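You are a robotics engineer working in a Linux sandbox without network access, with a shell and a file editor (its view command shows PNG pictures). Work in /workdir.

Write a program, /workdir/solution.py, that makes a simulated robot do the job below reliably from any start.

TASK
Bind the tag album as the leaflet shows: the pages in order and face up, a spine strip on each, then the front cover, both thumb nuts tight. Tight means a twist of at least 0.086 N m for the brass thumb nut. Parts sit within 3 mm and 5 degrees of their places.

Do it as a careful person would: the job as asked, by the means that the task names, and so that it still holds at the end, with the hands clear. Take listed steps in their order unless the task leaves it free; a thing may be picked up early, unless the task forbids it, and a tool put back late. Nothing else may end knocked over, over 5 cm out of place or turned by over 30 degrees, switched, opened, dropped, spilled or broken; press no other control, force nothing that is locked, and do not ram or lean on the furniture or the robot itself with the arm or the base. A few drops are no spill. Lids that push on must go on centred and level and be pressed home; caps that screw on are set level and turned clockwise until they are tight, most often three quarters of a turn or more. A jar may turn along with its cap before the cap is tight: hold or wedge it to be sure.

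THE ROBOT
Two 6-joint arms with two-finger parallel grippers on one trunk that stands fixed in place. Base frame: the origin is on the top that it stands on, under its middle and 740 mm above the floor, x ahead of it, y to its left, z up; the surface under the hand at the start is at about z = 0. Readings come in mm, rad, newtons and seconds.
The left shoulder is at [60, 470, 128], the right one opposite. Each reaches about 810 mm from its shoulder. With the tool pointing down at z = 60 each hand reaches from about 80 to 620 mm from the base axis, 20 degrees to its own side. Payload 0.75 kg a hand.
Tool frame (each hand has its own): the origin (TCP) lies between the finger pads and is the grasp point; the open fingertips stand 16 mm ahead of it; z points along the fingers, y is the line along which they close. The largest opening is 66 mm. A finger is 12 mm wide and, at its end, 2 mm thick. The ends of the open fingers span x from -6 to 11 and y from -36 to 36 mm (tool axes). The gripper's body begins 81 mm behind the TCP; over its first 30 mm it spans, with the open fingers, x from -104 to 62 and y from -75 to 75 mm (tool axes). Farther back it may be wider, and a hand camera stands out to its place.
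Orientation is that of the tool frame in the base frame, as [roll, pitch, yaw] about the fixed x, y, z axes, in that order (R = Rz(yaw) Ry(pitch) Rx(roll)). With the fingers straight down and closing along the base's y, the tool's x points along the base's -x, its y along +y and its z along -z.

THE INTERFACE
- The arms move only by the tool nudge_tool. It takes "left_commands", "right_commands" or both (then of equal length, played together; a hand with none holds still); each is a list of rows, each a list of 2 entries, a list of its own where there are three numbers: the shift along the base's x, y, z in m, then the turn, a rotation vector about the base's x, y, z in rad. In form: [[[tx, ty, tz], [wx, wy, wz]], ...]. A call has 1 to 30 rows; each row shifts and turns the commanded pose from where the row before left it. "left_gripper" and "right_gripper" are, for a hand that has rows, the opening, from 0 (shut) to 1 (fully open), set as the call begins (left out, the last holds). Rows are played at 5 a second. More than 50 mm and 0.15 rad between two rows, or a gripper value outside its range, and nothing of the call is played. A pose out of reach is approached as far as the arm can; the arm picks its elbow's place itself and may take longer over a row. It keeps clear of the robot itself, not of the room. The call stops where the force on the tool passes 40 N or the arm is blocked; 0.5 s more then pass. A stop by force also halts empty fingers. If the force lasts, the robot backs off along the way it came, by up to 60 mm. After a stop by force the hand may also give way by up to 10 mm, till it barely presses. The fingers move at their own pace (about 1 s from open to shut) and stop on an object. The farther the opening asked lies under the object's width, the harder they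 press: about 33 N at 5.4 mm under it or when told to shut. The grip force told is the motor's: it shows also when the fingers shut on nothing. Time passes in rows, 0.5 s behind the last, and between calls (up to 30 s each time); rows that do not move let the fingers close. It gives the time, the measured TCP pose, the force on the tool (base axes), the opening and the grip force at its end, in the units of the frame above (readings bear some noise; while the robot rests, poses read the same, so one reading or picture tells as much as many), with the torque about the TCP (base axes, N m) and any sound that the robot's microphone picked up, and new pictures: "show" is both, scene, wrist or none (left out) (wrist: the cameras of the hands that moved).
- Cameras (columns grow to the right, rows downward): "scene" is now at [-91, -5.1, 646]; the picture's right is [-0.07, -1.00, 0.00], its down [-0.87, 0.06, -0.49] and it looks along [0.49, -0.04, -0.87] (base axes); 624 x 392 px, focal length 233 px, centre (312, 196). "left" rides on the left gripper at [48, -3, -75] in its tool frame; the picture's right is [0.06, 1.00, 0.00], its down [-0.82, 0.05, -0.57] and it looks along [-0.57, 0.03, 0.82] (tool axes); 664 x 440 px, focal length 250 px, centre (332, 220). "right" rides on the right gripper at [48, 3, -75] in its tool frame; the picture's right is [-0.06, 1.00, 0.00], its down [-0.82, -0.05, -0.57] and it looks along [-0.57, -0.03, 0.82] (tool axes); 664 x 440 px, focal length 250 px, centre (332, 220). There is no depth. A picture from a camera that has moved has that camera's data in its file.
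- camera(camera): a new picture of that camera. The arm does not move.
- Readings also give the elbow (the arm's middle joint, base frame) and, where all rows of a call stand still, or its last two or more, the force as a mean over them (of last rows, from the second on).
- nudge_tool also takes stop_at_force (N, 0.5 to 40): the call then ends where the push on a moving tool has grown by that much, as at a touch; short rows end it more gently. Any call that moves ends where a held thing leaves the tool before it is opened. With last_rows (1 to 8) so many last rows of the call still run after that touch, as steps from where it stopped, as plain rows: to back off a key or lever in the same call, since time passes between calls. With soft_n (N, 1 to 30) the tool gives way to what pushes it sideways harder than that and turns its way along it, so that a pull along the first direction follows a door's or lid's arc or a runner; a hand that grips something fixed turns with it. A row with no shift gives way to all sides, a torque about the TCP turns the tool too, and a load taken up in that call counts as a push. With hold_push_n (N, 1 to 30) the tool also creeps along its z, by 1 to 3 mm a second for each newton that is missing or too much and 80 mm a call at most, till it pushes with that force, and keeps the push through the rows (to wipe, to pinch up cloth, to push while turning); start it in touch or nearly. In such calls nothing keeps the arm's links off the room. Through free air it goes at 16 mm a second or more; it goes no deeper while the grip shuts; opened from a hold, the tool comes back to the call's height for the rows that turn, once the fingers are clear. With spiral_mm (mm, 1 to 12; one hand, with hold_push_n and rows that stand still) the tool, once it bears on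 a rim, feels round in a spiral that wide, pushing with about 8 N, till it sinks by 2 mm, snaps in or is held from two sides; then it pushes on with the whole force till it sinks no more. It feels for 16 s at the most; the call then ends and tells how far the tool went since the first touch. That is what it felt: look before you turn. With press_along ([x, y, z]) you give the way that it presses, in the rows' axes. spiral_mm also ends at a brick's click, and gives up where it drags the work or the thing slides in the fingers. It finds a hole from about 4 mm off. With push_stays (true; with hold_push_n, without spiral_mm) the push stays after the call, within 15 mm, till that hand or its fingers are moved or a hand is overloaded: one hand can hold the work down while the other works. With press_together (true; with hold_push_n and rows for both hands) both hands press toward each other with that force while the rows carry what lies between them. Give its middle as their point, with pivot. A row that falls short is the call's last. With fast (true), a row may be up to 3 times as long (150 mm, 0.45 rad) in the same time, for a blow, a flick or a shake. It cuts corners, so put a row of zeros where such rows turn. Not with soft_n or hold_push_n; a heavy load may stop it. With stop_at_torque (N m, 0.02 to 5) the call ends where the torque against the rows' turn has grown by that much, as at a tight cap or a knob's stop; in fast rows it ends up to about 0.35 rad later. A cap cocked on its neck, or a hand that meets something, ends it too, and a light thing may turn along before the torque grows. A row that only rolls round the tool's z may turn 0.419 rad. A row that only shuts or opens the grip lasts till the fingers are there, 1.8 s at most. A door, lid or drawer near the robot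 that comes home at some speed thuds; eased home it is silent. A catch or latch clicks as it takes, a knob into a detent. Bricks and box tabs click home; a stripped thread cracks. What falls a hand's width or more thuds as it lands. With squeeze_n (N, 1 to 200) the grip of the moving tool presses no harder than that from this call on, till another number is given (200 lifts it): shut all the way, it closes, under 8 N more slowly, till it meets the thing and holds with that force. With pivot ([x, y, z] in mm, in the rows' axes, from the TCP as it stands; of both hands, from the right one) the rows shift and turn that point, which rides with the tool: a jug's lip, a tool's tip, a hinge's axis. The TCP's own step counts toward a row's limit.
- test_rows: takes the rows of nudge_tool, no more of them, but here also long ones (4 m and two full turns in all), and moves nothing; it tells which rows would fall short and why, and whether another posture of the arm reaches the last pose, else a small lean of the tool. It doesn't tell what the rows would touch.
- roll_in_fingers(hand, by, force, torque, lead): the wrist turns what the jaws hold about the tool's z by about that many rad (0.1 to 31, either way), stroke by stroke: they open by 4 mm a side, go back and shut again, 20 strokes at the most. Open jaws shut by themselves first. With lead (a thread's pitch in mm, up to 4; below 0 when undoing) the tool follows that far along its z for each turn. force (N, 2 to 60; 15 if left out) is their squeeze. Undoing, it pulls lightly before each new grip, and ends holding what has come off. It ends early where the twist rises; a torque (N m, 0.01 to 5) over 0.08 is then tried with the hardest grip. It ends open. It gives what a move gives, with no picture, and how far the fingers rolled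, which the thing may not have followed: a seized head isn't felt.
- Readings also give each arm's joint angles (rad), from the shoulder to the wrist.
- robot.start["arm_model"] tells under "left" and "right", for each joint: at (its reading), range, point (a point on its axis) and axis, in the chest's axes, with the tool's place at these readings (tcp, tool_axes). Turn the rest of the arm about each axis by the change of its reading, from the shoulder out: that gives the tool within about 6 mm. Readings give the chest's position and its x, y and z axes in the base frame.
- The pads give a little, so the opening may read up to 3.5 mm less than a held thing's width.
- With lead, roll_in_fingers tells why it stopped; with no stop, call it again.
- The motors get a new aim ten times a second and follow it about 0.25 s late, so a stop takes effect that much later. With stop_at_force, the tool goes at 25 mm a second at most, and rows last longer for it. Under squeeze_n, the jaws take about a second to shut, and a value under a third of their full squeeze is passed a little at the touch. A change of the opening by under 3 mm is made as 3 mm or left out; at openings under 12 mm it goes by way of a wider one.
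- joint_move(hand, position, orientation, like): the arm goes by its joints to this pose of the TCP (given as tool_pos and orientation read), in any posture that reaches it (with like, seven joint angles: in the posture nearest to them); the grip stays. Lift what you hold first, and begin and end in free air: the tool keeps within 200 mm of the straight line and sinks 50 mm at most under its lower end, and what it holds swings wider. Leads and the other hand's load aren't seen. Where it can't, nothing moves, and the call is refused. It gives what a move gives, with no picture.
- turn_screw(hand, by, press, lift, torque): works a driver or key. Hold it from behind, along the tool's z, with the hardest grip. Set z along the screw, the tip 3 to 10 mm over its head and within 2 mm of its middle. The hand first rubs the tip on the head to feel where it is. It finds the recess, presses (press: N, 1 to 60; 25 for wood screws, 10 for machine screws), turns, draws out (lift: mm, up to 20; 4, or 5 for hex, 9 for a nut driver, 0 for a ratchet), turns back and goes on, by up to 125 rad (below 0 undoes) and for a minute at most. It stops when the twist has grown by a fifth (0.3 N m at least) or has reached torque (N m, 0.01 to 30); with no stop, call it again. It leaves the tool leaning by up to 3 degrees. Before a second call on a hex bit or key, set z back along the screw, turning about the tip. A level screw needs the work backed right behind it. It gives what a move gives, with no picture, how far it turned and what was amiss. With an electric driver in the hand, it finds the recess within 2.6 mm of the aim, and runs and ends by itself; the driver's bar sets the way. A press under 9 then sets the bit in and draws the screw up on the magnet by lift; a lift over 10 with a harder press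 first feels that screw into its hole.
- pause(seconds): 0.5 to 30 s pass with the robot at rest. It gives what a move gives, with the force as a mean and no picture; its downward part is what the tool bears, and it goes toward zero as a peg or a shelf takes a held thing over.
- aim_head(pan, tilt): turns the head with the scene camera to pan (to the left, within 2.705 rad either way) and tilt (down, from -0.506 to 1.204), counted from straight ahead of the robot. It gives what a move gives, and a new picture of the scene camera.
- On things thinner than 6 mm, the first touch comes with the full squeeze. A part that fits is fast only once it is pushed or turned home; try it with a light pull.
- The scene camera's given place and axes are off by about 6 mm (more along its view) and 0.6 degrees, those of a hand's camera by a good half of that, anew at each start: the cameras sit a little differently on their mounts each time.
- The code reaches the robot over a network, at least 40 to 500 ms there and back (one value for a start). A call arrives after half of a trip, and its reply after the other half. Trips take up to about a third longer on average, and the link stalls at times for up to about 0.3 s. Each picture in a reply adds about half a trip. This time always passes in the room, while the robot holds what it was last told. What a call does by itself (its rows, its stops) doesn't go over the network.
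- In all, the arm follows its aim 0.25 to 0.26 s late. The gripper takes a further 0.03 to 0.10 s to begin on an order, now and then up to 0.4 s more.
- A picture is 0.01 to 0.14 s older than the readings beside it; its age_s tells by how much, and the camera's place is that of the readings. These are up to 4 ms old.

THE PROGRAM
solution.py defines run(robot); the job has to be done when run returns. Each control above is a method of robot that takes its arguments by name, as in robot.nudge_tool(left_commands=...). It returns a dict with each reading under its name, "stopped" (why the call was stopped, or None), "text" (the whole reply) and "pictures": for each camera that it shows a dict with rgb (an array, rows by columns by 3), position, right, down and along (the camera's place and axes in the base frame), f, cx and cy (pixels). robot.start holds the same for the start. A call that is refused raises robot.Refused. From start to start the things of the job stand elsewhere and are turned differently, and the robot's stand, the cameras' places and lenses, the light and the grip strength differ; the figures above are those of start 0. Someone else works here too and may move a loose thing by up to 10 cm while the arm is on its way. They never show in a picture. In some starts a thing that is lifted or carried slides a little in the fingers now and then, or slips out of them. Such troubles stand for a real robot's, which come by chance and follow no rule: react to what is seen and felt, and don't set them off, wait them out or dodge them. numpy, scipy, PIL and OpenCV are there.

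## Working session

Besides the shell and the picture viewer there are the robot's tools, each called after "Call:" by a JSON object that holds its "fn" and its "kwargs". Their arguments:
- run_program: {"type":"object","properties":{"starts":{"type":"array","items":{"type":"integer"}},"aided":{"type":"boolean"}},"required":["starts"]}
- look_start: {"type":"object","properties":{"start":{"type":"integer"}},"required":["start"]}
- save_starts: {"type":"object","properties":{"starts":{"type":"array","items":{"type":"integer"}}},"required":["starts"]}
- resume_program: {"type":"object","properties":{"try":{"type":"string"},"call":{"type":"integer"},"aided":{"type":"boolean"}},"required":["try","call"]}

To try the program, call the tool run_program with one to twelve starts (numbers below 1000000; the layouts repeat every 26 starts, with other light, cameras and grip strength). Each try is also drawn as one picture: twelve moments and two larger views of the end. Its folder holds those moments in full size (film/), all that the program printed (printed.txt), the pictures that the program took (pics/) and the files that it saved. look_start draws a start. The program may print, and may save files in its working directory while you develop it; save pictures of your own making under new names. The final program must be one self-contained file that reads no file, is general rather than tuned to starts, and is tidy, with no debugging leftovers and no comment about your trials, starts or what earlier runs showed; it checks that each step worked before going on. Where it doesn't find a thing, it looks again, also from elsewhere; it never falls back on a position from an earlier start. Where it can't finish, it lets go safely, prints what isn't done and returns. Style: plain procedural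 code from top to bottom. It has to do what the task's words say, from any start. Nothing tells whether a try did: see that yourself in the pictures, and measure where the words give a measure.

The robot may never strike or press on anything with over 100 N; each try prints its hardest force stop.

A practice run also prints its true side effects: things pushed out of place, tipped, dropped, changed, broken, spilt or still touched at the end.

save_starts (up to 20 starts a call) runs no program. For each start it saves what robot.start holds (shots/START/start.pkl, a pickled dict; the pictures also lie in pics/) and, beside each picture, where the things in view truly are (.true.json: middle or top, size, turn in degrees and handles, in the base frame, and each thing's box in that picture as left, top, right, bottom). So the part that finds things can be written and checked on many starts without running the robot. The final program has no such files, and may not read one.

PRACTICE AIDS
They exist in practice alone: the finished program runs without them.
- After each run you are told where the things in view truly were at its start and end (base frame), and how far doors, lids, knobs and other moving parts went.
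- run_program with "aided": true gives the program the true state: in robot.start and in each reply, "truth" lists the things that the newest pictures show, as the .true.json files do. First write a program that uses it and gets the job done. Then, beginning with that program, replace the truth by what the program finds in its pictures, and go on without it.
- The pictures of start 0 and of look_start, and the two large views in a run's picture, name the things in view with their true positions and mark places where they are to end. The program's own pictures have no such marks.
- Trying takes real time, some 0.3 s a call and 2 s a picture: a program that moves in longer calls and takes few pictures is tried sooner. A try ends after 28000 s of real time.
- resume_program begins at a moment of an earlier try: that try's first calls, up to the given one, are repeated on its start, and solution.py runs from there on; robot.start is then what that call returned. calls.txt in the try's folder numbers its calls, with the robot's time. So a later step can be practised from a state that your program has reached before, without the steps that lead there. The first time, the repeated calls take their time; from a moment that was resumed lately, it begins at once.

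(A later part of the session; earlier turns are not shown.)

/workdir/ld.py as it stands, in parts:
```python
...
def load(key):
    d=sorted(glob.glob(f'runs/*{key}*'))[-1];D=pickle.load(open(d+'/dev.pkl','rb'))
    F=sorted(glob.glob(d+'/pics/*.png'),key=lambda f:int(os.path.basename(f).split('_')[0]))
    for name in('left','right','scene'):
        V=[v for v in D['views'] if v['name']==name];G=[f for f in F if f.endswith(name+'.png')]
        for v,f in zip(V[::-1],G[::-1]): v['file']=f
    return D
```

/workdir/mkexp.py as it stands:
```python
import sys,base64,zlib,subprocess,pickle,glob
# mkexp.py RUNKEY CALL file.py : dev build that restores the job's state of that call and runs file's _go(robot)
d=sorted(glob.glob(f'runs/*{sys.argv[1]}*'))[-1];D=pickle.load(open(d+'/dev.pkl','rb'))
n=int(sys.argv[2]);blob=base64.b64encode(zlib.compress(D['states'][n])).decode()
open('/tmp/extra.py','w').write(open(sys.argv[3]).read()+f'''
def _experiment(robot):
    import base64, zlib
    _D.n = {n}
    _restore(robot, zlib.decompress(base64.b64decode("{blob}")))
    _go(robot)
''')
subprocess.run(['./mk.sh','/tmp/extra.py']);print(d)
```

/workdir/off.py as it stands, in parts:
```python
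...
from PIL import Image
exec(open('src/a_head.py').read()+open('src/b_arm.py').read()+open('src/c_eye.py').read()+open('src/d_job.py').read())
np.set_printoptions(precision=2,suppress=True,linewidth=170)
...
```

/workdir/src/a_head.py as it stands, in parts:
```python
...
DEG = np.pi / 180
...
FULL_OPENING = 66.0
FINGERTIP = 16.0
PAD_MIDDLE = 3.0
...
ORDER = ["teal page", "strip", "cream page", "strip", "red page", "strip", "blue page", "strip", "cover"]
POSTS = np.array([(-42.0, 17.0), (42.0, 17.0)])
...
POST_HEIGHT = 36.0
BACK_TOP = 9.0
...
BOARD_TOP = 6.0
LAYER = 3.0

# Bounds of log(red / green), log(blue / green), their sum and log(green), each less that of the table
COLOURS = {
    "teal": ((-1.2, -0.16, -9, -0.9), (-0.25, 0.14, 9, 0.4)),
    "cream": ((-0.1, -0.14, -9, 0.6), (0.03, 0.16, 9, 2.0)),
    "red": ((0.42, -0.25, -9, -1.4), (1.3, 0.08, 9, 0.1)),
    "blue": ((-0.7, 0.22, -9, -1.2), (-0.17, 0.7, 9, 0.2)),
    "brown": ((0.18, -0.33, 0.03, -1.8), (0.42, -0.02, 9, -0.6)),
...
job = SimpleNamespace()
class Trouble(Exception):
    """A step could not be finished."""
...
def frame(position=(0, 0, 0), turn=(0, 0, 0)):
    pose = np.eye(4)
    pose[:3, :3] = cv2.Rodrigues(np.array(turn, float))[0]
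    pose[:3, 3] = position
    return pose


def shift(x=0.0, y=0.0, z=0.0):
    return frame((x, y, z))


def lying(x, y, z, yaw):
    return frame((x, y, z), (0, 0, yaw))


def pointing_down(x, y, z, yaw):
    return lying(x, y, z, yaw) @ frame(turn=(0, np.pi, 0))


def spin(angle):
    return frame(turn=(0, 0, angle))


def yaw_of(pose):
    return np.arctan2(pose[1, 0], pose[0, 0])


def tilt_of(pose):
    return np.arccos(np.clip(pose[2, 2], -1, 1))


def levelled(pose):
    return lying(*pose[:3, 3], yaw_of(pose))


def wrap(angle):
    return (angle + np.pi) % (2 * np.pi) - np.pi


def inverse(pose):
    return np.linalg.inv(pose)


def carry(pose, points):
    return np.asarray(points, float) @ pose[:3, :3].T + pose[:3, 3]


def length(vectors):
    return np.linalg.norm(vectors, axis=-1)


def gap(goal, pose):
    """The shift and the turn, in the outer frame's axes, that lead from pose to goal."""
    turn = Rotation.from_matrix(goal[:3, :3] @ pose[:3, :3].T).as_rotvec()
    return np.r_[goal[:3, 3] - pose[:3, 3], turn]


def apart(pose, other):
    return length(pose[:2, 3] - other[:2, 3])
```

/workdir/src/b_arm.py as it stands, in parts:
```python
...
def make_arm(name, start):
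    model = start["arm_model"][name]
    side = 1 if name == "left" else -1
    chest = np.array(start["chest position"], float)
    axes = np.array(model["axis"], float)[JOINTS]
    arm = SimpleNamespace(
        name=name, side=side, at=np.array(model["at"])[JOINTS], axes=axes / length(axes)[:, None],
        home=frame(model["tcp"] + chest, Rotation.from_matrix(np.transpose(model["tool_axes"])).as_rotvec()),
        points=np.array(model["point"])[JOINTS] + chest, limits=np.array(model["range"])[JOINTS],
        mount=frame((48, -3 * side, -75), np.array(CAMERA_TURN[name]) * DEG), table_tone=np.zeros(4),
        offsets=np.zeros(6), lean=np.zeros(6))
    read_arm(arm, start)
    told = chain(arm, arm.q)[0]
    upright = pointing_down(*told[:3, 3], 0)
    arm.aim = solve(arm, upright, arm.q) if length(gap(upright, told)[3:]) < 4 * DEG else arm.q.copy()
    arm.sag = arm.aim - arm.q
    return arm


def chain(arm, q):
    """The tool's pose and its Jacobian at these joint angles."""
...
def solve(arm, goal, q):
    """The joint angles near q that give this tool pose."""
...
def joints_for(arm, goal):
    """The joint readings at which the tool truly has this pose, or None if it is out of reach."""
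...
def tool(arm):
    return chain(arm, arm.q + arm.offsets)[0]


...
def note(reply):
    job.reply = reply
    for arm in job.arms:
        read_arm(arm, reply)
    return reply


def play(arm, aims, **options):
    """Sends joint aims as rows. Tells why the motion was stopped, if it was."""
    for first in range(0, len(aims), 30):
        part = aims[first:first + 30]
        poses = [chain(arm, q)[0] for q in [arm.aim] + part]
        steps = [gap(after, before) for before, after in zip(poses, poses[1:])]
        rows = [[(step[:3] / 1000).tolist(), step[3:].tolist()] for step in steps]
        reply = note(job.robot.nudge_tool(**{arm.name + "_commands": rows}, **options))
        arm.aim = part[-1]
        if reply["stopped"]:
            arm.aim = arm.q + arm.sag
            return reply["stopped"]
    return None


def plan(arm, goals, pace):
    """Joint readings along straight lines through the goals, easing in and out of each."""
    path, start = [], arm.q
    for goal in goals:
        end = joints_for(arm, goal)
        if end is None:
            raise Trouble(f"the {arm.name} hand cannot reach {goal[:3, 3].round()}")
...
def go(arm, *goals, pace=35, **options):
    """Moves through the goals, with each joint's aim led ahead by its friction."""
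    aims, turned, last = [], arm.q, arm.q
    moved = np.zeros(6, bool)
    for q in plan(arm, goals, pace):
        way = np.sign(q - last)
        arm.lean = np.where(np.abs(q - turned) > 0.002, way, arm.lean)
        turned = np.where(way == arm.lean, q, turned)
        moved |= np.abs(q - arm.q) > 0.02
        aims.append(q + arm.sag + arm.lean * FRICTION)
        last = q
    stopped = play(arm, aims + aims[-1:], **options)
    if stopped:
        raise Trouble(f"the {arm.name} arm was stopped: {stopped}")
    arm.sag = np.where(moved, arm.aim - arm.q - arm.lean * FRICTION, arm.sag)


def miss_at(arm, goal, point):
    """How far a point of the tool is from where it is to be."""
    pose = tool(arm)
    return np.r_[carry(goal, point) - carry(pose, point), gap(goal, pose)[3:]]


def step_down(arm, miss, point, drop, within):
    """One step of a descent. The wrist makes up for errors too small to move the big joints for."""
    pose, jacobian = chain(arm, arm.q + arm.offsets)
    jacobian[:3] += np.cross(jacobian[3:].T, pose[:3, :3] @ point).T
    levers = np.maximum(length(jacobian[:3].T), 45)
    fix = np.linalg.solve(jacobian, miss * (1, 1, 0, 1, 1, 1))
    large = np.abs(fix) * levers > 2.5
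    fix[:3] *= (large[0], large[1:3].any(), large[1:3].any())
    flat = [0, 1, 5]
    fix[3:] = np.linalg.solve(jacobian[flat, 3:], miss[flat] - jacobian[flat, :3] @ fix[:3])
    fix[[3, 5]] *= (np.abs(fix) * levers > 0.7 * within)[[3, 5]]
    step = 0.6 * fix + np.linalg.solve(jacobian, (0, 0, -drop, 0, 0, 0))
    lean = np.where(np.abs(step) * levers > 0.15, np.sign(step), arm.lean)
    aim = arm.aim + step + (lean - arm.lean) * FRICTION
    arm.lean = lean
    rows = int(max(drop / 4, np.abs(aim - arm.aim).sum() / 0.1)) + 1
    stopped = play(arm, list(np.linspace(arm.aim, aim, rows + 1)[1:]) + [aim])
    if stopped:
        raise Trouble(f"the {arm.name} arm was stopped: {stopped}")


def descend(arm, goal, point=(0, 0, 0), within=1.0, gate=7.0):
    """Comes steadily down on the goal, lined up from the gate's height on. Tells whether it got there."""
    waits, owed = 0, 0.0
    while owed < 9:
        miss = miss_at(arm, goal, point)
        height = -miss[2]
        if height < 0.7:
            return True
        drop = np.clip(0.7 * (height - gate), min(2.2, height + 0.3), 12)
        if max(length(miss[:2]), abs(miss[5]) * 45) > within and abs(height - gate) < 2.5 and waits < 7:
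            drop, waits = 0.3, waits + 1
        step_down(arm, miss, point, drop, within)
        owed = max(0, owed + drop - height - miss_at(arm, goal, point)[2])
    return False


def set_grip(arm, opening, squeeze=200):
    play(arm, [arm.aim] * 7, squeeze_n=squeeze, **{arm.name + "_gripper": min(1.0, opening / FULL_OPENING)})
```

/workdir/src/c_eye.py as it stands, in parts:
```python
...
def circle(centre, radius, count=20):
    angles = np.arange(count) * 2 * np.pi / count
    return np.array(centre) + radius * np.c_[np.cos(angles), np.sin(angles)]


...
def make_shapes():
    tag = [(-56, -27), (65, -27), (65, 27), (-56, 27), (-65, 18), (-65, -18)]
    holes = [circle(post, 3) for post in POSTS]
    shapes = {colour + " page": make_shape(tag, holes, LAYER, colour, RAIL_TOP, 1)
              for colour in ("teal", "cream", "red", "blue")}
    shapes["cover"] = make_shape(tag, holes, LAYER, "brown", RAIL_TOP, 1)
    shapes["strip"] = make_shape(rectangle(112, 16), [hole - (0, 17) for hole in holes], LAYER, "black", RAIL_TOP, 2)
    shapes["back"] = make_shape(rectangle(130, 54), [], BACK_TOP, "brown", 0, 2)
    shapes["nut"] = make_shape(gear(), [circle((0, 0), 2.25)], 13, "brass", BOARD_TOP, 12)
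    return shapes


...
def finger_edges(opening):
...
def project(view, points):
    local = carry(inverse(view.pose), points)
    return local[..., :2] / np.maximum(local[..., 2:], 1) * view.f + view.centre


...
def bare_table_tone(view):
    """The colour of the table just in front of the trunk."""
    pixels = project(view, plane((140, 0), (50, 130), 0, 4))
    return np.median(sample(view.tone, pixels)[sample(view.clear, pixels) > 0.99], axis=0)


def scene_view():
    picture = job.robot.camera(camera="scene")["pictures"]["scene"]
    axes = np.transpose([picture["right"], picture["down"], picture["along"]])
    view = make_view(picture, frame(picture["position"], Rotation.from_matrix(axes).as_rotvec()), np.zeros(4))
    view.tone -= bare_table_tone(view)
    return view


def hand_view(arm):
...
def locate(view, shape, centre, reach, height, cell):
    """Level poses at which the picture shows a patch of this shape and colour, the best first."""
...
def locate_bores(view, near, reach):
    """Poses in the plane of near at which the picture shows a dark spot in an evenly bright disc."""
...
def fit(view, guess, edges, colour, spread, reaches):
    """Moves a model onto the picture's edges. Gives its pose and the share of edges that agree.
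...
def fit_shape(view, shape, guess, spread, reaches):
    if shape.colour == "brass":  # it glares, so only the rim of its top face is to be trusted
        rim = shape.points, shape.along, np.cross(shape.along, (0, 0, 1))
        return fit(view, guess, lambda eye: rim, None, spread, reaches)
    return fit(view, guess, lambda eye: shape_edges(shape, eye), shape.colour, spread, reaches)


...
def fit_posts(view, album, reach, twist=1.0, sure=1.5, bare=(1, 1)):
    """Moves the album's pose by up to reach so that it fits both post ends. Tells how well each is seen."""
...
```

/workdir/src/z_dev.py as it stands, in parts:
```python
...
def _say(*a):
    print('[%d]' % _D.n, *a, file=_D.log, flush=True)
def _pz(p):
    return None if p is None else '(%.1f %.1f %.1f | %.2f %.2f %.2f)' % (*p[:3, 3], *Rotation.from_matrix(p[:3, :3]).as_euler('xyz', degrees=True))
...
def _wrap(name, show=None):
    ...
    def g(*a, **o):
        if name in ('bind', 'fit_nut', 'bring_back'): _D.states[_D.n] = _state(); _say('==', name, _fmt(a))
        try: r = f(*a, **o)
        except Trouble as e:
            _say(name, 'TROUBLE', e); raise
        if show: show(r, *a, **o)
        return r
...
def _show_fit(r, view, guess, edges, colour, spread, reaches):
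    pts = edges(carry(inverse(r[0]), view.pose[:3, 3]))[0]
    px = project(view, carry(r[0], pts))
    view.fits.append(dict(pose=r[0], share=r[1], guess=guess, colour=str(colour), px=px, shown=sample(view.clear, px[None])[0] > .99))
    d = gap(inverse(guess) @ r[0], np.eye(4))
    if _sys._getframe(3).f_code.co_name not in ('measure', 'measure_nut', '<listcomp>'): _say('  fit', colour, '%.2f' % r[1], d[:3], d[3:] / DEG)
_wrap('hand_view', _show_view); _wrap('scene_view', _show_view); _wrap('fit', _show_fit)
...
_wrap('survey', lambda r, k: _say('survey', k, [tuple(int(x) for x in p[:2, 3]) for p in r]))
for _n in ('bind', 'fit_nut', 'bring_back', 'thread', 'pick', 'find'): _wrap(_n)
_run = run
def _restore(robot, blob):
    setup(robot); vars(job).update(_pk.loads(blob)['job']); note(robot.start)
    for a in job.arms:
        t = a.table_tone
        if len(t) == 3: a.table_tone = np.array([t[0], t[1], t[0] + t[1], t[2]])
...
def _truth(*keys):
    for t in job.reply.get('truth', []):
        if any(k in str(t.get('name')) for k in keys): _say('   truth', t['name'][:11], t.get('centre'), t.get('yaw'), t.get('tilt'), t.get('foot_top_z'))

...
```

```bash
cd /workdir && grep -c SOUND runs/026*/dev.txt; cp -r src src_bak1 && python3 - <<'EOF'
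import re
p='src/a_head.py';s=open(p).read()
s=s.replace('''LAYER = 3.0

''','''LAYER = 3.0
COVER_TOP = LAYER * len(ORDER)
NUT_HEIGHT = 13.0
NUT_SINKS = 3.7  # how far a nut slips onto its post before the thread takes
PITCH = 0.8
TIGHT = 0.2  # N m: well over the 0.086 asked for, because the wrist feels a twist only roughly

''')
open(p,'w').write(s)

p='src/b_arm.py';s=open(p).read()
s=s.replace("offsets=np.zeros(6), lean=np.zeros(6))","offsets=np.zeros(6), lean=np.zeros(6), load=None, upright=None)")
s=s.replace('''        if reply["stopped"]:
            arm.aim = arm.q + arm.sag
            return reply["stopped"]
    return None
''','''        if reply["stopped"]:
            for each in job.arms:
                each.aim = each.q + each.sag
            return reply["stopped"]
    return None


def move(arm, aims, **options):
    stopped = play(arm, aims + aims[-1:], **options)
    if stopped:
        raise Trouble(f"the {arm.name} arm was stopped: {stopped}")
''')
s=s.replace('''    stopped = play(arm, aims + aims[-1:], **options)
    if stopped:
        raise Trouble(f"the {arm.name} arm was stopped: {stopped}")
    arm.sag =''','''    move(arm, aims, **options)
    arm.sag =''')
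s=s.replace('''    stopped = play(arm, list(np.linspace(arm.aim, aim, rows + 1)[1:]) + [aim])
    if stopped:
        raise Trouble(f"the {arm.name} arm was stopped: {stopped}")
''','''    move(arm, list(np.linspace(arm.aim, aim, rows + 1)[1:]))
''')
s=s.replace('''    waits, owed = 0, 0.0
''','''    waits, owed, touching = 0, 0.0, arm.aim
''')
s=s.replace('''        owed = max(0, owed + drop - height - miss_at(arm, goal, point)[2])
    return False
''','''        owed = max(0, owed + drop - height - miss_at(arm, goal, point)[2])
        touching = arm.aim if owed < 3 else touching
    move(arm, [(arm.aim + touching) / 2, touching])
    return False


def swing(arm, goal, like):
    """Goes to a pose by the joints, in the posture nearest to like."""
    q = solve(arm, goal, like) - arm.offsets
    pose = chain(arm, q)[0]
    reply = note(job.robot.joint_move(hand=arm.name, position=pose[:3, 3].tolist(), like=np.insert(q, 2, 0).tolist(),
                                      orientation=Rotation.from_matrix(pose[:3, :3]).as_euler("xyz").tolist()))
    if reply["stopped"]:
        arm.aim = arm.q + arm.sag
        raise Trouble(f"the {arm.name} arm was stopped: {reply['stopped']}")
    arm.aim, arm.sag, arm.lean = q, q - arm.q, np.zeros(6)


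def circling(arm, centre, angle):
    """Joint aims that turn the tool about the upright line through a point."""
    pose, start = tool(arm), arm.q + arm.offsets
    aims, q = [], start
    for turn in np.linspace(0, angle, int(abs(angle) / 0.14) + 2)[1:]:
        q = solve(arm, frame(centre) @ spin(turn) @ frame(-centre) @ pose, q)
        aims.append(arm.aim + q - start)
    return aims
''')
open(p,'w').write(s)

p='src/c_eye.py';s=open(p).read()
s=s.replace('[circle((0, 0), 2.25)], 13, "brass"','[circle((0, 0), 2.25)], NUT_HEIGHT, "brass"')
open(p,'w').write(s)
EOF
cat > src/d_job.py <<'EOF'


# ---------------------------------------------------------------- finding things

def hide(view, shape, pose, height=0.0):
    """Takes the patch that a thing covers out of a picture."""
    corners = np.vstack([shape.points + (0, 0, height), shape.points - (0, 0, shape.thickness)])
    outline = cv2.convexHull(np.int32(np.round(project(view, carry(pose, corners)))))
    cv2.fillConvexPoly(view.clear, outline, 0)
    cv2.polylines(view.clear, [outline], True, 0, 3)


def measure(view, kind, rough, tilt=3):
    """The exact pose of a plate that lies about here, and how well it fits the picture."""
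    shape, fits = job.shapes[kind], []
    for guess in [rough] if kind == "strip" else [rough, rough @ spin(np.pi)]:
        fits += [fit_shape(view, shape, guess, (8, 8, 10, tilt, tilt, 8), (14, 9, 6, 4, 3, 2, 2))]
        fits += [fit_shape(view, shape, guess @ shift(x), (8, 8, 2, 1, 1, 8), (6, 4, 3, 2, 2)) for x in (-6, 0, 6)]
    if kind == "back":
        fits = [(pose, min(share, fit_posts(view, pose, 4)[1].mean())) for pose, share in fits]
    return max(fits, key=lambda found: found[1])


def measure_nut(view, rough, spread=(3, 3, 8, 3, 3, 8)):
    fits = [fit_shape(view, job.shapes["nut"], rough @ spin(turn * DEG), spread, (3, 2, 2, 2)) for turn in (-10, 0, 10)]
    return max(fits, key=lambda found: found[1])


def recognise(view, kind, near, reach, tilt=3):
    """The pose of a part of this kind within reach of a place, or None."""
    if kind == "nut":
        roughs = sorted(locate_bores(view, near, reach), key=lambda rough: apart(rough, near))
    else:
        roughs = locate(view, job.shapes[kind], near[:2, 3], (reach, reach), near[2, 3], 2)
    for rough in roughs:
        pose, share = measure_nut(view, rough) if kind == "nut" else measure(view, kind, rough, tilt)
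        if share > 0.68 and kind == "nut":
            tops = NUT_HEIGHT + np.array([0, BOARD_TOP, BACK_TOP + COVER_TOP])
            top = tops[np.abs(pose[2, 3] - 2 - tops).argmin()]
            if abs(pose[2, 3] - 2 - top) < 4:
                pose = measure_nut(view, lying(*pose[:2, 3], top, yaw_of(pose)), (3, 3, 0.1, 1, 1, 8))[0]
        if share > 0.68:
            return pose
    return None


def grasp(arm, kind):
    """The tool's pose on a part, in the part's frame, with the camera towards the arm's shoulder."""
    tips = {"back": -6.0, "nut": -11.0}.get(kind, -LAYER - 1.7)
    return pointing_down(0, 0, tips + FINGERTIP, 0 if arm.side > 0 else np.pi) @ shift(x=-PAD_MIDDLE)


def handy(arm, kind, pose):
    """Of the poses that are alike for a part's outline, the one that suits the wrist best."""
    count = job.shapes[kind].symmetry
    poses = [pose @ spin(2 * np.pi * k / count) for k in range(count)]
    if kind == "back":
        return max(poses, key=lambda each: (each @ grasp(arm, kind))[:2, 0] @ (1, 0.45 * arm.side))
    return min(poses, key=lambda each: abs(wrap(yaw_of(each) + np.pi / 2)))


def travel(arm, goal, **options):
    """Goes to a pose by way of a height that clears the posts."""
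    here = tool(arm)
    stops = []
    if apart(goal, here) > 35:
        stops += [shift(z=82 - here[2, 3]) @ here] if here[2, 3] < 72 else []
        stops += [shift(z=82 - goal[2, 3]) @ goal] if goal[2, 3] < 72 else []
    go(arm, *stops, goal, **options)


def parking(arm):
    return pointing_down(290, 470 * arm.side, 170, -arm.side * np.pi / 2)


def park(*arms):
    for arm in arms:
        if length(gap(parking(arm), tool(arm))[:3]) > 30:
            travel(arm, parking(arm))


def other(arm):
    return job.arms[arm is job.arms[0]]


def arm_for(place):
    """The arm on that side of the table, with the other one out of its way."""
    arm = job.arms[0 if place[1, 3] > 0 else 1]
    park(other(arm))
    return arm


def viewpoint(arm, kind, pose):
    above = max(55, 95 - pose[2, 3] - grasp(arm, kind)[2, 3])
    return levelled(pose) @ grasp(arm, kind) @ shift(job.shapes[kind].size[0] / 6.5, 0, -above)


def look_from(arm, pose):
    travel(arm, pose, **{arm.name + "_gripper": 1.0})
    if arm.opening < FULL_OPENING - 1:
        set_grip(arm, FULL_OPENING)
    return hand_view(arm)


def survey(kind):
    """Places where the head's camera sees something like this part."""
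    park(*job.arms)
    view = scene_view()
    if job.album is not None and kind not in ["back"] + ORDER[:job.bound:2]:
        hide(view, job.shapes["back"], job.album, 30)
    shape = job.shapes[kind]
    places = locate(view, shape, (270, 0), (190, 560), shape.top, 3)
    return [place @ spin(np.pi * (np.sin(yaw_of(place)) > 0)) for place in places]


def sweep(kind):
    """Places all over the table, to be looked at with the hands' cameras."""
    return [lying(x, y * side, job.shapes[kind].top, -np.pi / 2)
            for side in (-1, 1) for x in (190, 340) for y in (40, 170, 300, 430)]


def inspect(arm, kind, place):
    """Looks for a part round a place, and once more from straight above it if it lies elsewhere."""
    for _ in range(3):
        above = viewpoint(arm, kind, handy(arm, kind, place))
        if joints_for(arm, above) is None:
            return None
        view = look_from(arm, above)
        for post in job.turned:
            hide(view, job.shapes["nut"], nut_place(post))
        pose = recognise(view, kind, place, 130)
        if pose is None:
            return None
        turned = abs(wrap(yaw_of(handy(arm, kind, pose)) - yaw_of(handy(arm, kind, place))))
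        if apart(pose, place) < 16 and (turned < 15 * DEG or kind == "nut"):
            break
        place = pose
    return pose


def find(kind):
    """A part of this kind and the arm to take it with."""
    likely = job.places.setdefault(kind, [])
    for places in (lambda kind: likely, survey, sweep):
        for place in places(kind):
            arm = arm_for(place)
            pose = inspect(arm, kind, place)
            if pose is not None:
                job.places[kind] = [pose]
                return arm, pose
    raise Trouble(f"the {kind} is not to be seen")


# ---------------------------------------------------------------- calibration

def check_camera(arm):
    """Over the bare table: learns its colour, and from the fingers where the camera truly sits."""
    view = look_from(arm, pointing_down(170, 70 * arm.side, 140, -arm.side * np.pi / 2))
    arm.table_tone = bare_table_tone(view)
    view.tone -= arm.table_tone
    view.rgb = np.minimum(view.rgb, 110)
    view.clear[3:-3, 3:-3] = 1
    pose, share = fit(view, tool(arm), lambda eye: finger_edges(arm.opening), "black", (3, 3, 3, 0.15, 0.15, 0.15),
                      (20, 14, 10, 7, 5, 3, 2, 2))
    if share > 0.5:
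        arm.mount = inverse(pose) @ view.pose


def fit_offsets():
    """Finds the joints' offsets that make all sightings of the back agree and show it flat on the table."""
    def errors(offsets):
        result = [offsets / (4 * DEG)]
        for group in job.sightings:
            poses = [chain(arm, q + offsets.reshape(2, 6)[(arm.side < 0) * 1])[0] @ seen for arm, q, seen in group]
            flat = np.array([(*pose[:2, 3] / 0.4, yaw_of(inverse(poses[0]) @ pose) / (0.25 * DEG)) for pose in poses])
            result += [(flat - flat.mean(axis=0)).ravel()]
            result += [(*pose[2, :2] / (0.4 * DEG), (pose[2, 3] - BACK_TOP) / 0.6) for pose in poses]
            result += [(pose - chain(arm, q)[0] @ seen)[:2, 3] / 40 for pose, (arm, q, seen) in zip(poses, group)]
        return np.concatenate(result)

    start = np.concatenate([arm.offsets for arm in job.arms])
    offsets = least_squares(errors, start, loss="soft_l1", x_scale=0.01).x
    for arm, part in zip(job.arms, offsets.reshape(2, 6)):
        arm.offsets = part


def calibrate(arm, place, group):
    """Looks at the back from several sides. Gives its pose, or None if it isn't there."""
    looks = 0
    for x, y, z in ((15, 0, 60), (0, 45, 30), (0, -45, 30), (25, 0, 110), (0, 0, 0)):
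        above = viewpoint(arm, "back", handy(arm, "back", place)) @ shift(x, y, -z)
        if joints_for(arm, above) is None:
            continue
        pose = recognise(look_from(arm, above), "back", place, 130 if looks == 0 else 25, tilt=6)
        if pose is None:
            if looks == 0:
                return None
            continue
        seen = inverse(tool(arm)) @ pose
        if not group:
            job.sightings.append(group)
        group.append((arm, arm.q, seen))
        fit_offsets()
        place, looks = levelled(tool(arm) @ seen), looks + 1
    return place if looks > 2 else None


# ---------------------------------------------------------------- taking and letting go

def holding(arm):
    return arm.load is not None and abs(arm.opening - job.shapes[arm.load.kind].size[1] + 1) < 4


def pick(arm, kind, pose):
    """Takes a part and lifts it. Gives its pose in the tool's frame."""
    pose = levelled(pose) if tilt_of(pose) < 3 * DEG else pose
    goal = pose @ grasp(arm, kind)
    opening = min(FULL_OPENING, job.shapes[kind].size[1] + 15)
    go(arm, shift(z=24) @ goal, pace=15, **{arm.name + "_gripper": opening / FULL_OPENING})
    descend(arm, goal, within=0.5 if kind == "nut" else 1.2)
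    set_grip(arm, 0, squeeze=18)
    held = inverse(tool(arm)) @ pose
    arm.load = SimpleNamespace(kind=kind, source=goal)
    if holding(arm):
        go(arm, shift(z=max(35, 82 - goal[2, 3])) @ goal, pace=15)
    if not holding(arm):
        raise Trouble(f"the {kind} is not in the hand")
    turn = yaw_of(held)  # the jaws have centred the part and turned it along them
    return shift(y=-held[1, 3]) @ spin(np.round(turn / np.pi) * np.pi - turn) @ held


def look_in_hand(arm, kind, held):
    """Measures how a part sits in the fingers. Gives that and the picture, with the part hidden."""
    shape = job.shapes[kind]
    view = hand_view(arm)
    if kind == "nut":
        rough = (locate_bores(view, tool(arm) @ held, 8) + [tool(arm) @ held])[0]
        pose, share = measure_nut(view, rough, (3, 1, 1, 3, 5, 8))
    else:
        pose, share = fit_shape(view, shape, tool(arm) @ held, (4, 1, 3, 3, 5, 2), (12, 8, 5, 3, 2, 2))
    if share < 0.4 or not holding(arm):
        raise Trouble(f"the {kind} is not seen in the hand")
    hide(view, shape, pose)
    return inverse(tool(arm)) @ pose, view


def release(arm):
    set_grip(arm, arm.opening + 10.5)
    arm.load = None
    go(arm, shift(z=max(20, 82 - tool(arm)[2, 3])) @ tool(arm), pace=12)


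def clear_hands():
    """Sets what a hand still holds down where it was taken, lets go and parks both arms."""
    for arm in job.arms:
        if holding(arm):
            travel(arm, shift(z=25) @ arm.load.source)
            descend(arm, arm.load.source, within=2, gate=0)
        if arm.upright is None and tool(arm)[2, 3] < 90:
            release(arm)
        arm.load = None
    park(*[arm for arm in job.arms if arm.upright is None])
    for arm in job.arms:
        if arm.upright is not None:
            stop_holding(arm)


# ---------------------------------------------------------------- the album's place

def work_spot():
    return lying(155, 0, BACK_TOP, -np.pi / 2)


def seat(kind, level):
    """Where a plate lies when it is bound, in the album's frame."""
    return shift(0, POSTS[0, 1] if kind == "strip" else 0, LAYER * (level + 1))


def fetch_album(arm, pose):
    """Carries the album's back, with whatever is on it, to where both arms reach it."""
    facing = handy(arm, "back", pose)
    goal = work_spot() @ inverse(pick(arm, "back", facing) @ inverse(facing) @ pose)
    halfway = shift(210 - goal[0, 3], -goal[1, 3], 82 - goal[2, 3]) @ goal
    go(arm, halfway, shift(z=25) @ goal)
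    descend(arm, goal, within=3, gate=0)
    release(arm)


def set_up_album():
    """Calibrates both arms and sets the album's back down between them."""
    park(*job.arms)
    for arm in job.arms:
        check_camera(arm)
        park(arm)
    arm, pose = find("back")
    pose = calibrate(arm, pose, [])
    if pose is None:
        raise Trouble("the album's back is not to be seen")
    fetch_album(arm, pose)
    pose, group = work_spot(), []
    for each in (arm, other(arm)):
        park(other(each))
        pose = calibrate(each, pose, group)
        if pose is None:
            raise Trouble("the album's back is not to be seen")
    job.album = pose


def posts_seen(seen):
    return seen.min() > 0.3 and seen.max() > 0.7


def look_at_album(arm):
    """Brings the album's pose up to date. Gives the picture and the pose in it, or None if it is not there."""
    park(other(arm))
    view = look_from(arm, viewpoint(arm, "cover", job.album @ shift(0, 8, 20)))
    if job.bound < len(ORDER):
        album, seen = fit_posts(view, job.album, 6, twist=2)
        found = posts_seen(seen)
    else:
        cover = seat("cover", job.bound - 1)
        pose, share = fit_shape(view, job.shapes["cover"], job.album @ cover, (6, 6, 1, 1, 1, 4), (14, 9, 6, 4, 3, 2))
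        album, found = pose @ inverse(cover), share > 0.55
    if not found:
        return None
    job.album = lying(*album[:2, 3], BACK_TOP, yaw_of(album))
    return view, album


def regain_album():
    """Looks for the album if it is not where it was, and brings it back if it has been moved."""
    if look_at_album(arm_for(job.album)) is None:
        level = (job.bound - 1) // 2 * 2
        kind = ORDER[level] if level >= 0 else "back"
        job.places[kind] = [job.album @ seat(kind, max(level, -1))]
        try:
            arm, pose = find(kind)
        except Trouble:
            return
        job.album = lying(*pose[:2, 3], BACK_TOP, yaw_of(pose))
    off = gap(work_spot(), job.album)
    if length(off[:2]) > 18 or abs(off[5]) > 12 * DEG:
        fetch_album(arm_for(job.album), job.album)
        job.album = work_spot()
        regain_album()


# ---------------------------------------------------------------- pages, strips and cover

def bind(kind, level):
    """Takes a plate, brings its holes down over the posts and lets it go just above the stack."""
    def over(bottom, aside=(0, 0)):
        return job.album @ shift(*aside, bottom - LAYER * level) @ seat(kind, level) @ inverse(held)

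    arm, pose = find(kind)
    held = pick(arm, kind, handy(arm, kind, pose))
    job.places[kind].insert(0, job.album @ seat(kind, level))
    aside = (-18 * arm.side, -15) if kind == "strip" else (-10 * arm.side, -22)
    travel(arm, over(POST_HEIGHT + 26, aside))
    for _ in range(4):
        descend(arm, over(POST_HEIGHT + 12, aside), within=1.5, gate=3)
        held, view = look_in_hand(arm, kind, held)
        album, seen = fit_posts(view, job.album, 5)
        if not posts_seen(seen):
            raise Trouble("the posts are not where they were")
        job.album = album
        middle = carry(held @ inverse(seat(kind, level)), (*POSTS.mean(axis=0), LAYER * level))
        go(arm, over(POST_HEIGHT + 14), pace=8)
        descend(arm, over(POST_HEIGHT - 4.5), middle, within=0.5, gate=10)
        held, view = look_in_hand(arm, kind, held)
        holes = carry(inverse(job.album) @ tool(arm) @ held @ inverse(seat(kind, level)),
                      np.c_[POSTS, [LAYER * level] * 2])
        if holes[:, 2].max() < POST_HEIGHT - 2:
            break
        go(arm, shift(z=20) @ tool(arm), over(POST_HEIGHT + 22, aside), pace=8)
    else:
        raise Trouble(f"the {kind} does not go onto the posts")
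    tips = (inverse(held) @ shift(z=FINGERTIP))[2, 3] + LAYER
    descend(arm, over(LAYER * level - tips + (1.2 if kind == "strip" else 0)), middle, within=2, gate=0)
    release(arm)


def nearest_arm():
    return min(job.arms, key=lambda arm: apart(tool(arm), job.album))


def is_bound(kind, level):
    """Tells whether a plate lies in its place. One that hangs on the posts is pressed down first."""
    arm = nearest_arm()
    for _ in range(3):
        sight = look_at_album(arm)
        if sight is None:
            return False
        place = sight[1] @ seat(kind, level)
        pose, share = max((fit_shape(sight[0], job.shapes[kind], place @ shift(z=z), (1, 1, 4, 4, 2, 1), (8, 5, 3, 2, 2))
                           for z in (0, 7, 14)), key=lambda found: found[1])
        off = gap(inverse(place) @ pose, np.eye(4))
        if share < 0.55 or length(off[:2]) > 3.5 or abs(off[5]) > 3 * DEG:
            return False
        if off[2] < 2.2 and length(off[3:5]) < 3 * DEG:
            job.bound = level + 1
            job.places[kind] = job.places[kind][-1:]
            return True
        spine = job.album @ shift(*POSTS.mean(axis=0), LAYER * (level + 1)) @ grasp(arm, kind)
        go(arm, shift(z=max(0, off[2]) + 22) @ spine, pace=15, **{arm.name + "_gripper": 0.0})
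        descend(arm, spine, within=2, gate=0)
        go(arm, shift(z=82 - spine[2, 3]) @ spine, pace=15)
    return False


# ---------------------------------------------------------------- thumb nuts

def nut_place(post):
    """Where the nut on a post is after the turns that it has had."""
    foot = POST_HEIGHT - NUT_SINKS - PITCH * job.turned.get(post, 0) / (2 * np.pi)
    return levelled(job.album) @ shift(*POSTS[post], max(foot, COVER_TOP + 0.5) + NUT_HEIGHT)


def see_nut(view, near):
    """The pose of the nut that stands about here, or None."""
    for rough in sorted(locate_bores(view, near, 15), key=lambda rough: apart(rough, near)):
        pose, share = measure_nut(view, rough, (3, 3, 0.1, 0.5, 0.5, 8))
        if share > 0.55:
            return levelled(pose)
    return None


def set_nut(post):
    """Takes a thumb nut and stands it on the end of a post."""
    def over(height, aside=0):
        upright = job.album @ shift(POSTS[post, 0] + aside, POSTS[post, 1], height) @ grasp(arm, "nut")
        return upright @ frame(-carry(held, (0, 0, -NUT_HEIGHT)) - carry(inverse(grasp(arm, "nut")), (0, 0, 0)) * -1)

    def over(height, aside=0):
        foot = job.album @ pointing_down(POSTS[post, 0] + aside, POSTS[post, 1], height, np.pi * (arm.side < 0))
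        return foot @ frame(-carry(held, (0, 0, -NUT_HEIGHT)))

    arm, pose = find("nut")
    held = pick(arm, "nut", handy(arm, "nut", pose))
    job.places["nut"].insert(0, job.album @ shift(*POSTS[post], COVER_TOP + NUT_HEIGHT))
    travel(arm, over(POST_HEIGHT + 26, 25 * arm.side))
    for _ in range(4):
        descend(arm, over(POST_HEIGHT + 10, 25 * arm.side), within=1.5, gate=3)
        held, view = look_in_hand(arm, "nut", held)
        album, seen = fit_posts(view, job.album, 5, sure=0.1, bare=np.arange(2) == post)
        if seen.max() < 0.5:
            raise Trouble("the post is not where it was")
        job.album = album
        go(arm, over(POST_HEIGHT + 14), pace=8)
        descend(arm, over(POST_HEIGHT - NUT_SINKS), carry(held, (0, 0, -NUT_HEIGHT)), within=0.5, gate=10)
        held, view = look_in_hand(arm, "nut", held)
        if carry(inverse(job.album) @ tool(arm) @ held, (0, 0, -NUT_HEIGHT))[2] < POST_HEIGHT - 1.5:
            return release(arm)
        go(arm, shift(z=16) @ tool(arm), over(POST_HEIGHT + 20, 25 * arm.side), pace=8)
    raise Trouble("the nut does not go onto its post")


def nut_is_set(post):
    sight = look_at_album(nearest_arm())
    nut = None if sight is None else see_nut(sight[0], nut_place(post))
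    if nut is None or apart(nut, nut_place(post)) > 3.5:
        return False
    job.turned[post] = 0.0
    job.places["nut"] = job.places["nut"][-1:]
    return True


def holding_pose(arm, back, up):
    """The shut hand, leaning towards its shoulder, with the fingertips on or off its own end of the cover."""
    tip = carry(job.album, (-52 * arm.side, -10, COVER_TOP))
    away = arm.points[0] - tip
    leaning = lying(*tip, np.arctan2(away[1], away[0])) @ frame((back, 0, up), (0, 55 * DEG, 0))
    return leaning @ pointing_down(0, 0, 0, arm.side * np.pi / 2) @ shift(-PAD_MIDDLE, 0, -FINGERTIP)


def hold_down(arm):
    """Presses on the cover so that the album does not turn with a nut."""
    tips = np.array((PAD_MIDDLE, 0, FINGERTIP))
    park(*job.arms)
    set_grip(arm, 0, squeeze=10)
    arm.upright = arm.q
    swing(arm, holding_pose(arm, 70, 70), np.array([1.3 * arm.side, 0.2, 2.4, 0, -0.5, -1.57 * arm.side]))
    go(arm, holding_pose(arm, 0, 22), pace=15)
    descend(arm, holding_pose(arm, 0, 6), tips, within=2.5, gate=3)
    for _ in range(12):
        miss = miss_at(arm, holding_pose(arm, 0, 0), tips)
        if job.reply[arm.name + "_ft_force"][2] > 11 and miss[2] > -5:
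            break
        step_down(arm, miss, tips, 2, 3)


def stop_holding(arm):
    if tool(arm)[2, 3] < 100:
        go(arm, shift(z=30) @ tool(arm), holding_pose(arm, 70, 70), pace=15)
    swing(arm, parking(arm), arm.upright)
    arm.upright = None


def grip_nut(arm, post, nut, most):
    """Centres the fingers on a nut, across two of its teeth and at most at this yaw, and shuts them."""
    point = np.array((PAD_MIDDLE, 0, 8))
    for _ in range(4):
        nut = see_nut(hand_view(arm), lying(*nut[:2, 3], nut_place(post)[2, 3], yaw_of(nut)))
        if nut is None:
            raise Trouble("the nut is not to be seen on its post")
        yaw = most - (most - yaw_of(nut)) % (30 * DEG)
        goal = pointing_down(*nut[:2, 3], BACK_TOP + COVER_TOP + 2.3 + FINGERTIP, yaw) @ shift(x=-PAD_MIDDLE)
        if tool(arm)[2, 3] > goal[2, 3] + 10:
            go(arm, shift(z=tool(arm)[2, 3] - goal[2, 3]) @ goal)
            descend(arm, goal, point, within=1.5, gate=16)
            continue
        start = tool(arm)
        for _ in range(5):
            miss = miss_at(arm, goal, point)
            if length(miss[:2]) < 1.2 and abs(miss[2]) < 1.1 and abs(miss[5]) < 4 * DEG:
                break
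            step_down(arm, miss, point, -0.7 * miss[2] * (abs(miss[2]) > 0.8), 1.0)
        if apart(start, tool(arm)) < 4:
            break
    set_grip(arm, 0)
    if abs(arm.opening - job.shapes["nut"].size[1] + 1) > 2.5:
        raise Trouble("the nut is not between the fingers")
    return nut


def tighten(post):
    """Screws a nut down, stroke by stroke, while the other hand holds the album."""
    arm, holder = job.arms[post], job.arms[1 - post]
    hold_down(holder)
    pressing = holder.aim
    first = (62.5 + 27.5 * arm.side) * DEG  # between this yaw and 125 degrees less the hands clear each other
    nut = nut_place(post)
    travel(arm, pointing_down(*nut[:2, 3], 85, first - 5 * DEG), **{arm.name + "_gripper": 40 / FULL_OPENING})
    stops = 0
    for _ in range(36):
        nut = grip_nut(arm, post, nut, first)
        before = arm.q[5]
        aims = circling(arm, nut[:3, 3], wrap(first - 125 * DEG - yaw_of(tool(arm)) - np.pi))
        stopped = play(arm, aims + aims[-1:], stop_at_torque=TIGHT)
        job.turned[post] += arm.q[5] - before
        if stopped:
            move(holder, [pressing])
        stops = stops + 1 if stopped and "torque" in stopped and (stops == 0 or arm.q[5] - before < 0.7) else 0
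        set_grip(arm, 38)
        if stops == 2:
            job.tight.add(post)
            return clear_hands()
        move(arm, circling(arm, nut[:3, 3], wrap(first - 5 * DEG - yaw_of(tool(arm)) - np.pi)))
    raise Trouble("the nut does not get tight")


def nut_is_tight(post):
    sight = look_at_album(job.arms[post])
    nut = None if sight is None else see_nut(sight[0], nut_place(post))
    return post in job.tight and nut is not None and apart(nut, nut_place(post)) < 3.5


# ---------------------------------------------------------------- the job

def see_through(step, check, *details):
    """Does a step until its check passes, clearing up after each mishap. Tells whether it passed."""
    for attempt in range(7):
        try:
            if attempt > 0:
                clear_hands()
                if job.album is not None:
                    regain_album()
                if check(*details):
                    return True
            step(*details)
            if check(*details):
                return True
        except (Trouble, job.robot.Refused) as trouble:
            print(f"trying again: {trouble}")
    return False


def setup(robot):
    job.robot, job.shapes = robot, make_shapes()
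    job.arms = [make_arm(name, robot.start) for name in ("left", "right")]
    job.places, job.sightings = {}, []
    job.album, job.bound, job.turned, job.tight = None, 0, {}, set()


def run(robot):
    setup(robot)
    note(robot.aim_head(pan=0, tilt=1.0))
    steps = [("setting out the back", set_up_album, lambda: job.album is not None)]
    steps += [(f"binding the {kind} (layer {level + 1})", bind, is_bound, kind, level) for level, kind in enumerate(ORDER)]
    for post, side in ((1, "right"), (0, "left")):
        steps += [(f"setting on the {side} nut", set_nut, nut_is_set, post),
                  (f"tightening the {side} nut", tighten, nut_is_tight, post)]
    while steps and see_through(*steps[0][1:]):
        steps.pop(0)
    cleared = see_through(clear_hands, lambda: True)
    if steps or not cleared:
        print("Not done: " + ", ".join([step[0] for step in steps] + ["clearing the hands"] * (not cleared)))
    else:
        print("The album is bound and both nuts are tight.")
EOF
python3 - <<'EOF'
p='/workdir/src/d_job.py';s=open(p).read()
a=s.index('    def over(height, aside=0):\n        upright');b=s.index('    def over(height, aside=0):\n        foot')
s=s[:a]+s[b:]
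open(p,'w').write(s)
p='/workdir/src/z_dev.py';s=open(p).read()
s=s.replace("if name in ('bind', 'fit_nut', 'bring_back'):","if name in ('bind', 'set_nut', 'tighten', 'set_up_album', 'regain_album'):")
s=s.replace("for _n in ('bind', 'fit_nut', 'bring_back', 'thread', 'pick', 'find'): _wrap(_n)","""for _n in ('bind', 'set_nut', 'tighten', 'set_up_album', 'regain_album', 'clear_hands', 'pick', 'find'): _wrap(_n)
for _n in ('is_bound', 'nut_is_set', 'nut_is_tight'): _wrap(_n, lambda r, *a: _say('CHECK', a, r, _pz(job.album)))
_wrap('hold_down', lambda r, a: _say('hold', job.reply[a.name + '_ft_force'], miss_at(a, holding_pose(a, 0, 0), (3, 0, 16))[:3]))
_wrap('grip_nut', lambda r, a, post, *x: (_say('  grip %.1f' % job.turned[post], _pz(inverse(tool(a)) @ r), 'z %.1f' % tool(a)[2, 3], a.opening, _pz(r), job.reply[other(a).name + '_ft_force']), _truth('back', 'nut')))""")
s=s.replace("if _sys._getframe(3).f_code.co_name not in ('measure', 'measure_nut', '<listcomp>')","if _sys._getframe(3).f_code.co_name not in ('measure', 'measure_nut', '<listcomp>')")
s=s.replace("""    for a in job.arms:
        t = a.table_tone""","""    job.places = {k: v if isinstance(v, list) else [v] for k, v in job.places.items()}
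    for a in job.arms:
        a.load, a.upright = getattr(a, 'load', None), getattr(a, 'upright', None)
        t = a.table_tone""")
s=s.replace("if any(k in str(t.get('name')) for k in keys): _say","if any(k in str(t.get('name')) for k in keys) and abs(t['centre'][1]) < 120: _say")
open(p,'w').write(s)
EOF
cat > src/e5.py <<'EOF'
def _go(robot):
    job.bound = 9
    for post in (1, 0):
        _say(see_through(set_nut, nut_is_set, post))
        _say(see_through(tighten, nut_is_tight, post))
    clear_hands()
EOF
python3 mkexp.py 016 447 src/e5.py; grep -n "==" runs/016*/dev.txt | tail -3
```

```text
0
runs/016_start3
1:[409] == bind [cover 8]
18:[447] == mark plates done
```

Call:
{"fn": "resume_program", "kwargs": {"try": "016_start3", "call": 447, "aided": true}}

```text
start 3: the program ran to its end; ended at 1736 s after 521 calls; force stops 0; side effects: none; picture: runs/027_start3/film.png
truly, at the start (base frame, mm): album back with two posts middle [347.0, -69.0, 23.0], turned 34.0 degrees; black spine strip middle [281.0, -448.0, 16.0], turned -90.0 degrees; teal tag page middle [388.0, 90.0, 17.0], turned -90.0 degrees; black spine strip middle [323.0, -448.0, 16.0], turned -90.0 degrees; cream tag page middle [302.0, 250.0, 17.0], turned -90.0 degrees; black spine strip middle [365.0, -448.0, 16.0], turned -90.0 degrees; red tag page middle [388.0, 250.0, 17.0], turned -90.0 degrees; black spine strip middle [407.0, -448.0, 16.0], turned -90.0 degrees; blue tag page middle [302.0, 90.0, 17.0], turned -90.0 degrees; album front cover middle [386.0, -288.0, 16.0], turned -90.0 degrees; brass thumb nut middle [295.0, -256.0, 13.0], turned -90.0 degrees; brass thumb nut middle [296.0, -320.0, 13.0], turned -90.0 degrees; tag page board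 middle [345.0, 170.0, 7.0], turned -90.0 degrees; tag album leaflet middle [602.0, -108.0, 133.0], turned -99.0 degrees; album parts board middle [344.0, -368.0, 7.0], turned -90.0 degrees
truly, at the end (base frame, mm): album back with two posts middle [281.0, -288.0, 27.0], turned -108.0 degrees; teal tag page middle [282.0, -288.0, 16.0], turned -108.0 degrees; cream tag page middle [281.0, -287.0, 22.0], turned -108.0 degrees; red tag page middle [281.0, -287.0, 28.0], turned -108.0 degrees; blue tag page middle [280.0, -287.0, 34.0], turned -109.0 degrees; album front cover middle [279.0, -288.0, 39.0], turned -109.0 degrees; brass thumb nut middle [282.0, -333.0, 48.0], turned -133.0 degrees; brass thumb nut middle [308.0, -253.0, 55.0], turned -90.0 degrees; rumpled yellow t-shirt middle [290.0, 474.0, 28.0], its own corners (two of the hem, then the upper outer ends) [[227.0, 492.0, 2.0], [256.0, 405.0, 2.0], [286.0, 378.0, 1.0], [246.0, 556.0, 1.0]], the middle of its top edge [389.0, 453.0, 2.0], 20% lying open; album parts board middle [384.0, -395.0, 7.0], turned -93.0 degrees; napkin middle [300.0, -653.0, 20.0], its own corners [[291.0, -565.0, 1.0], [278.0, -635.0, 6.0], [290.0, -757.0, 1.0], [381.0, -593.0, 1.0]], 24% lying open; tag page board middle [345.0, 170.0, 7.0], turned -90.0 degrees; pad of kraft card middle [645.0, 470.0, 9.0], turned -83.0 degrees; red ribbon reel middle [625.0, -550.0, 12.0], turned -90.0 degrees; tag album leaflet middle [605.0, -108.0, 133.0], turned -98.0 degrees
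trying again: the nut is not to be seen on its post
trying again: the nut is not in the hand
trying again: the post is not where it was
trying again: the nut is not to be seen
trying again: row 1 steps farther than a row can; nothing moved
trying again: row 1 steps farther than a row can; nothing moved
trying again: row 1 steps farther than a row can; nothing moved
trying again: row 1 steps farther than a row can; nothing moved
trying again: row 1 steps farther than a row can; nothing moved
trying again: row 1 steps farther than a row can; nothing moved
trying again: row 1 steps farther than a row can; nothing moved
trying again: row 1 steps farther than a row can; nothing moved
trying again: row 1 steps farther than a row can; nothing moved
trying again: row 1 steps farther than a row can; nothing moved
trying again: row 1 steps farther than a row can; nothing moved
k.py", line 53, in _answer
Refused: row 1 steps farther than a row can; nothing moved
```

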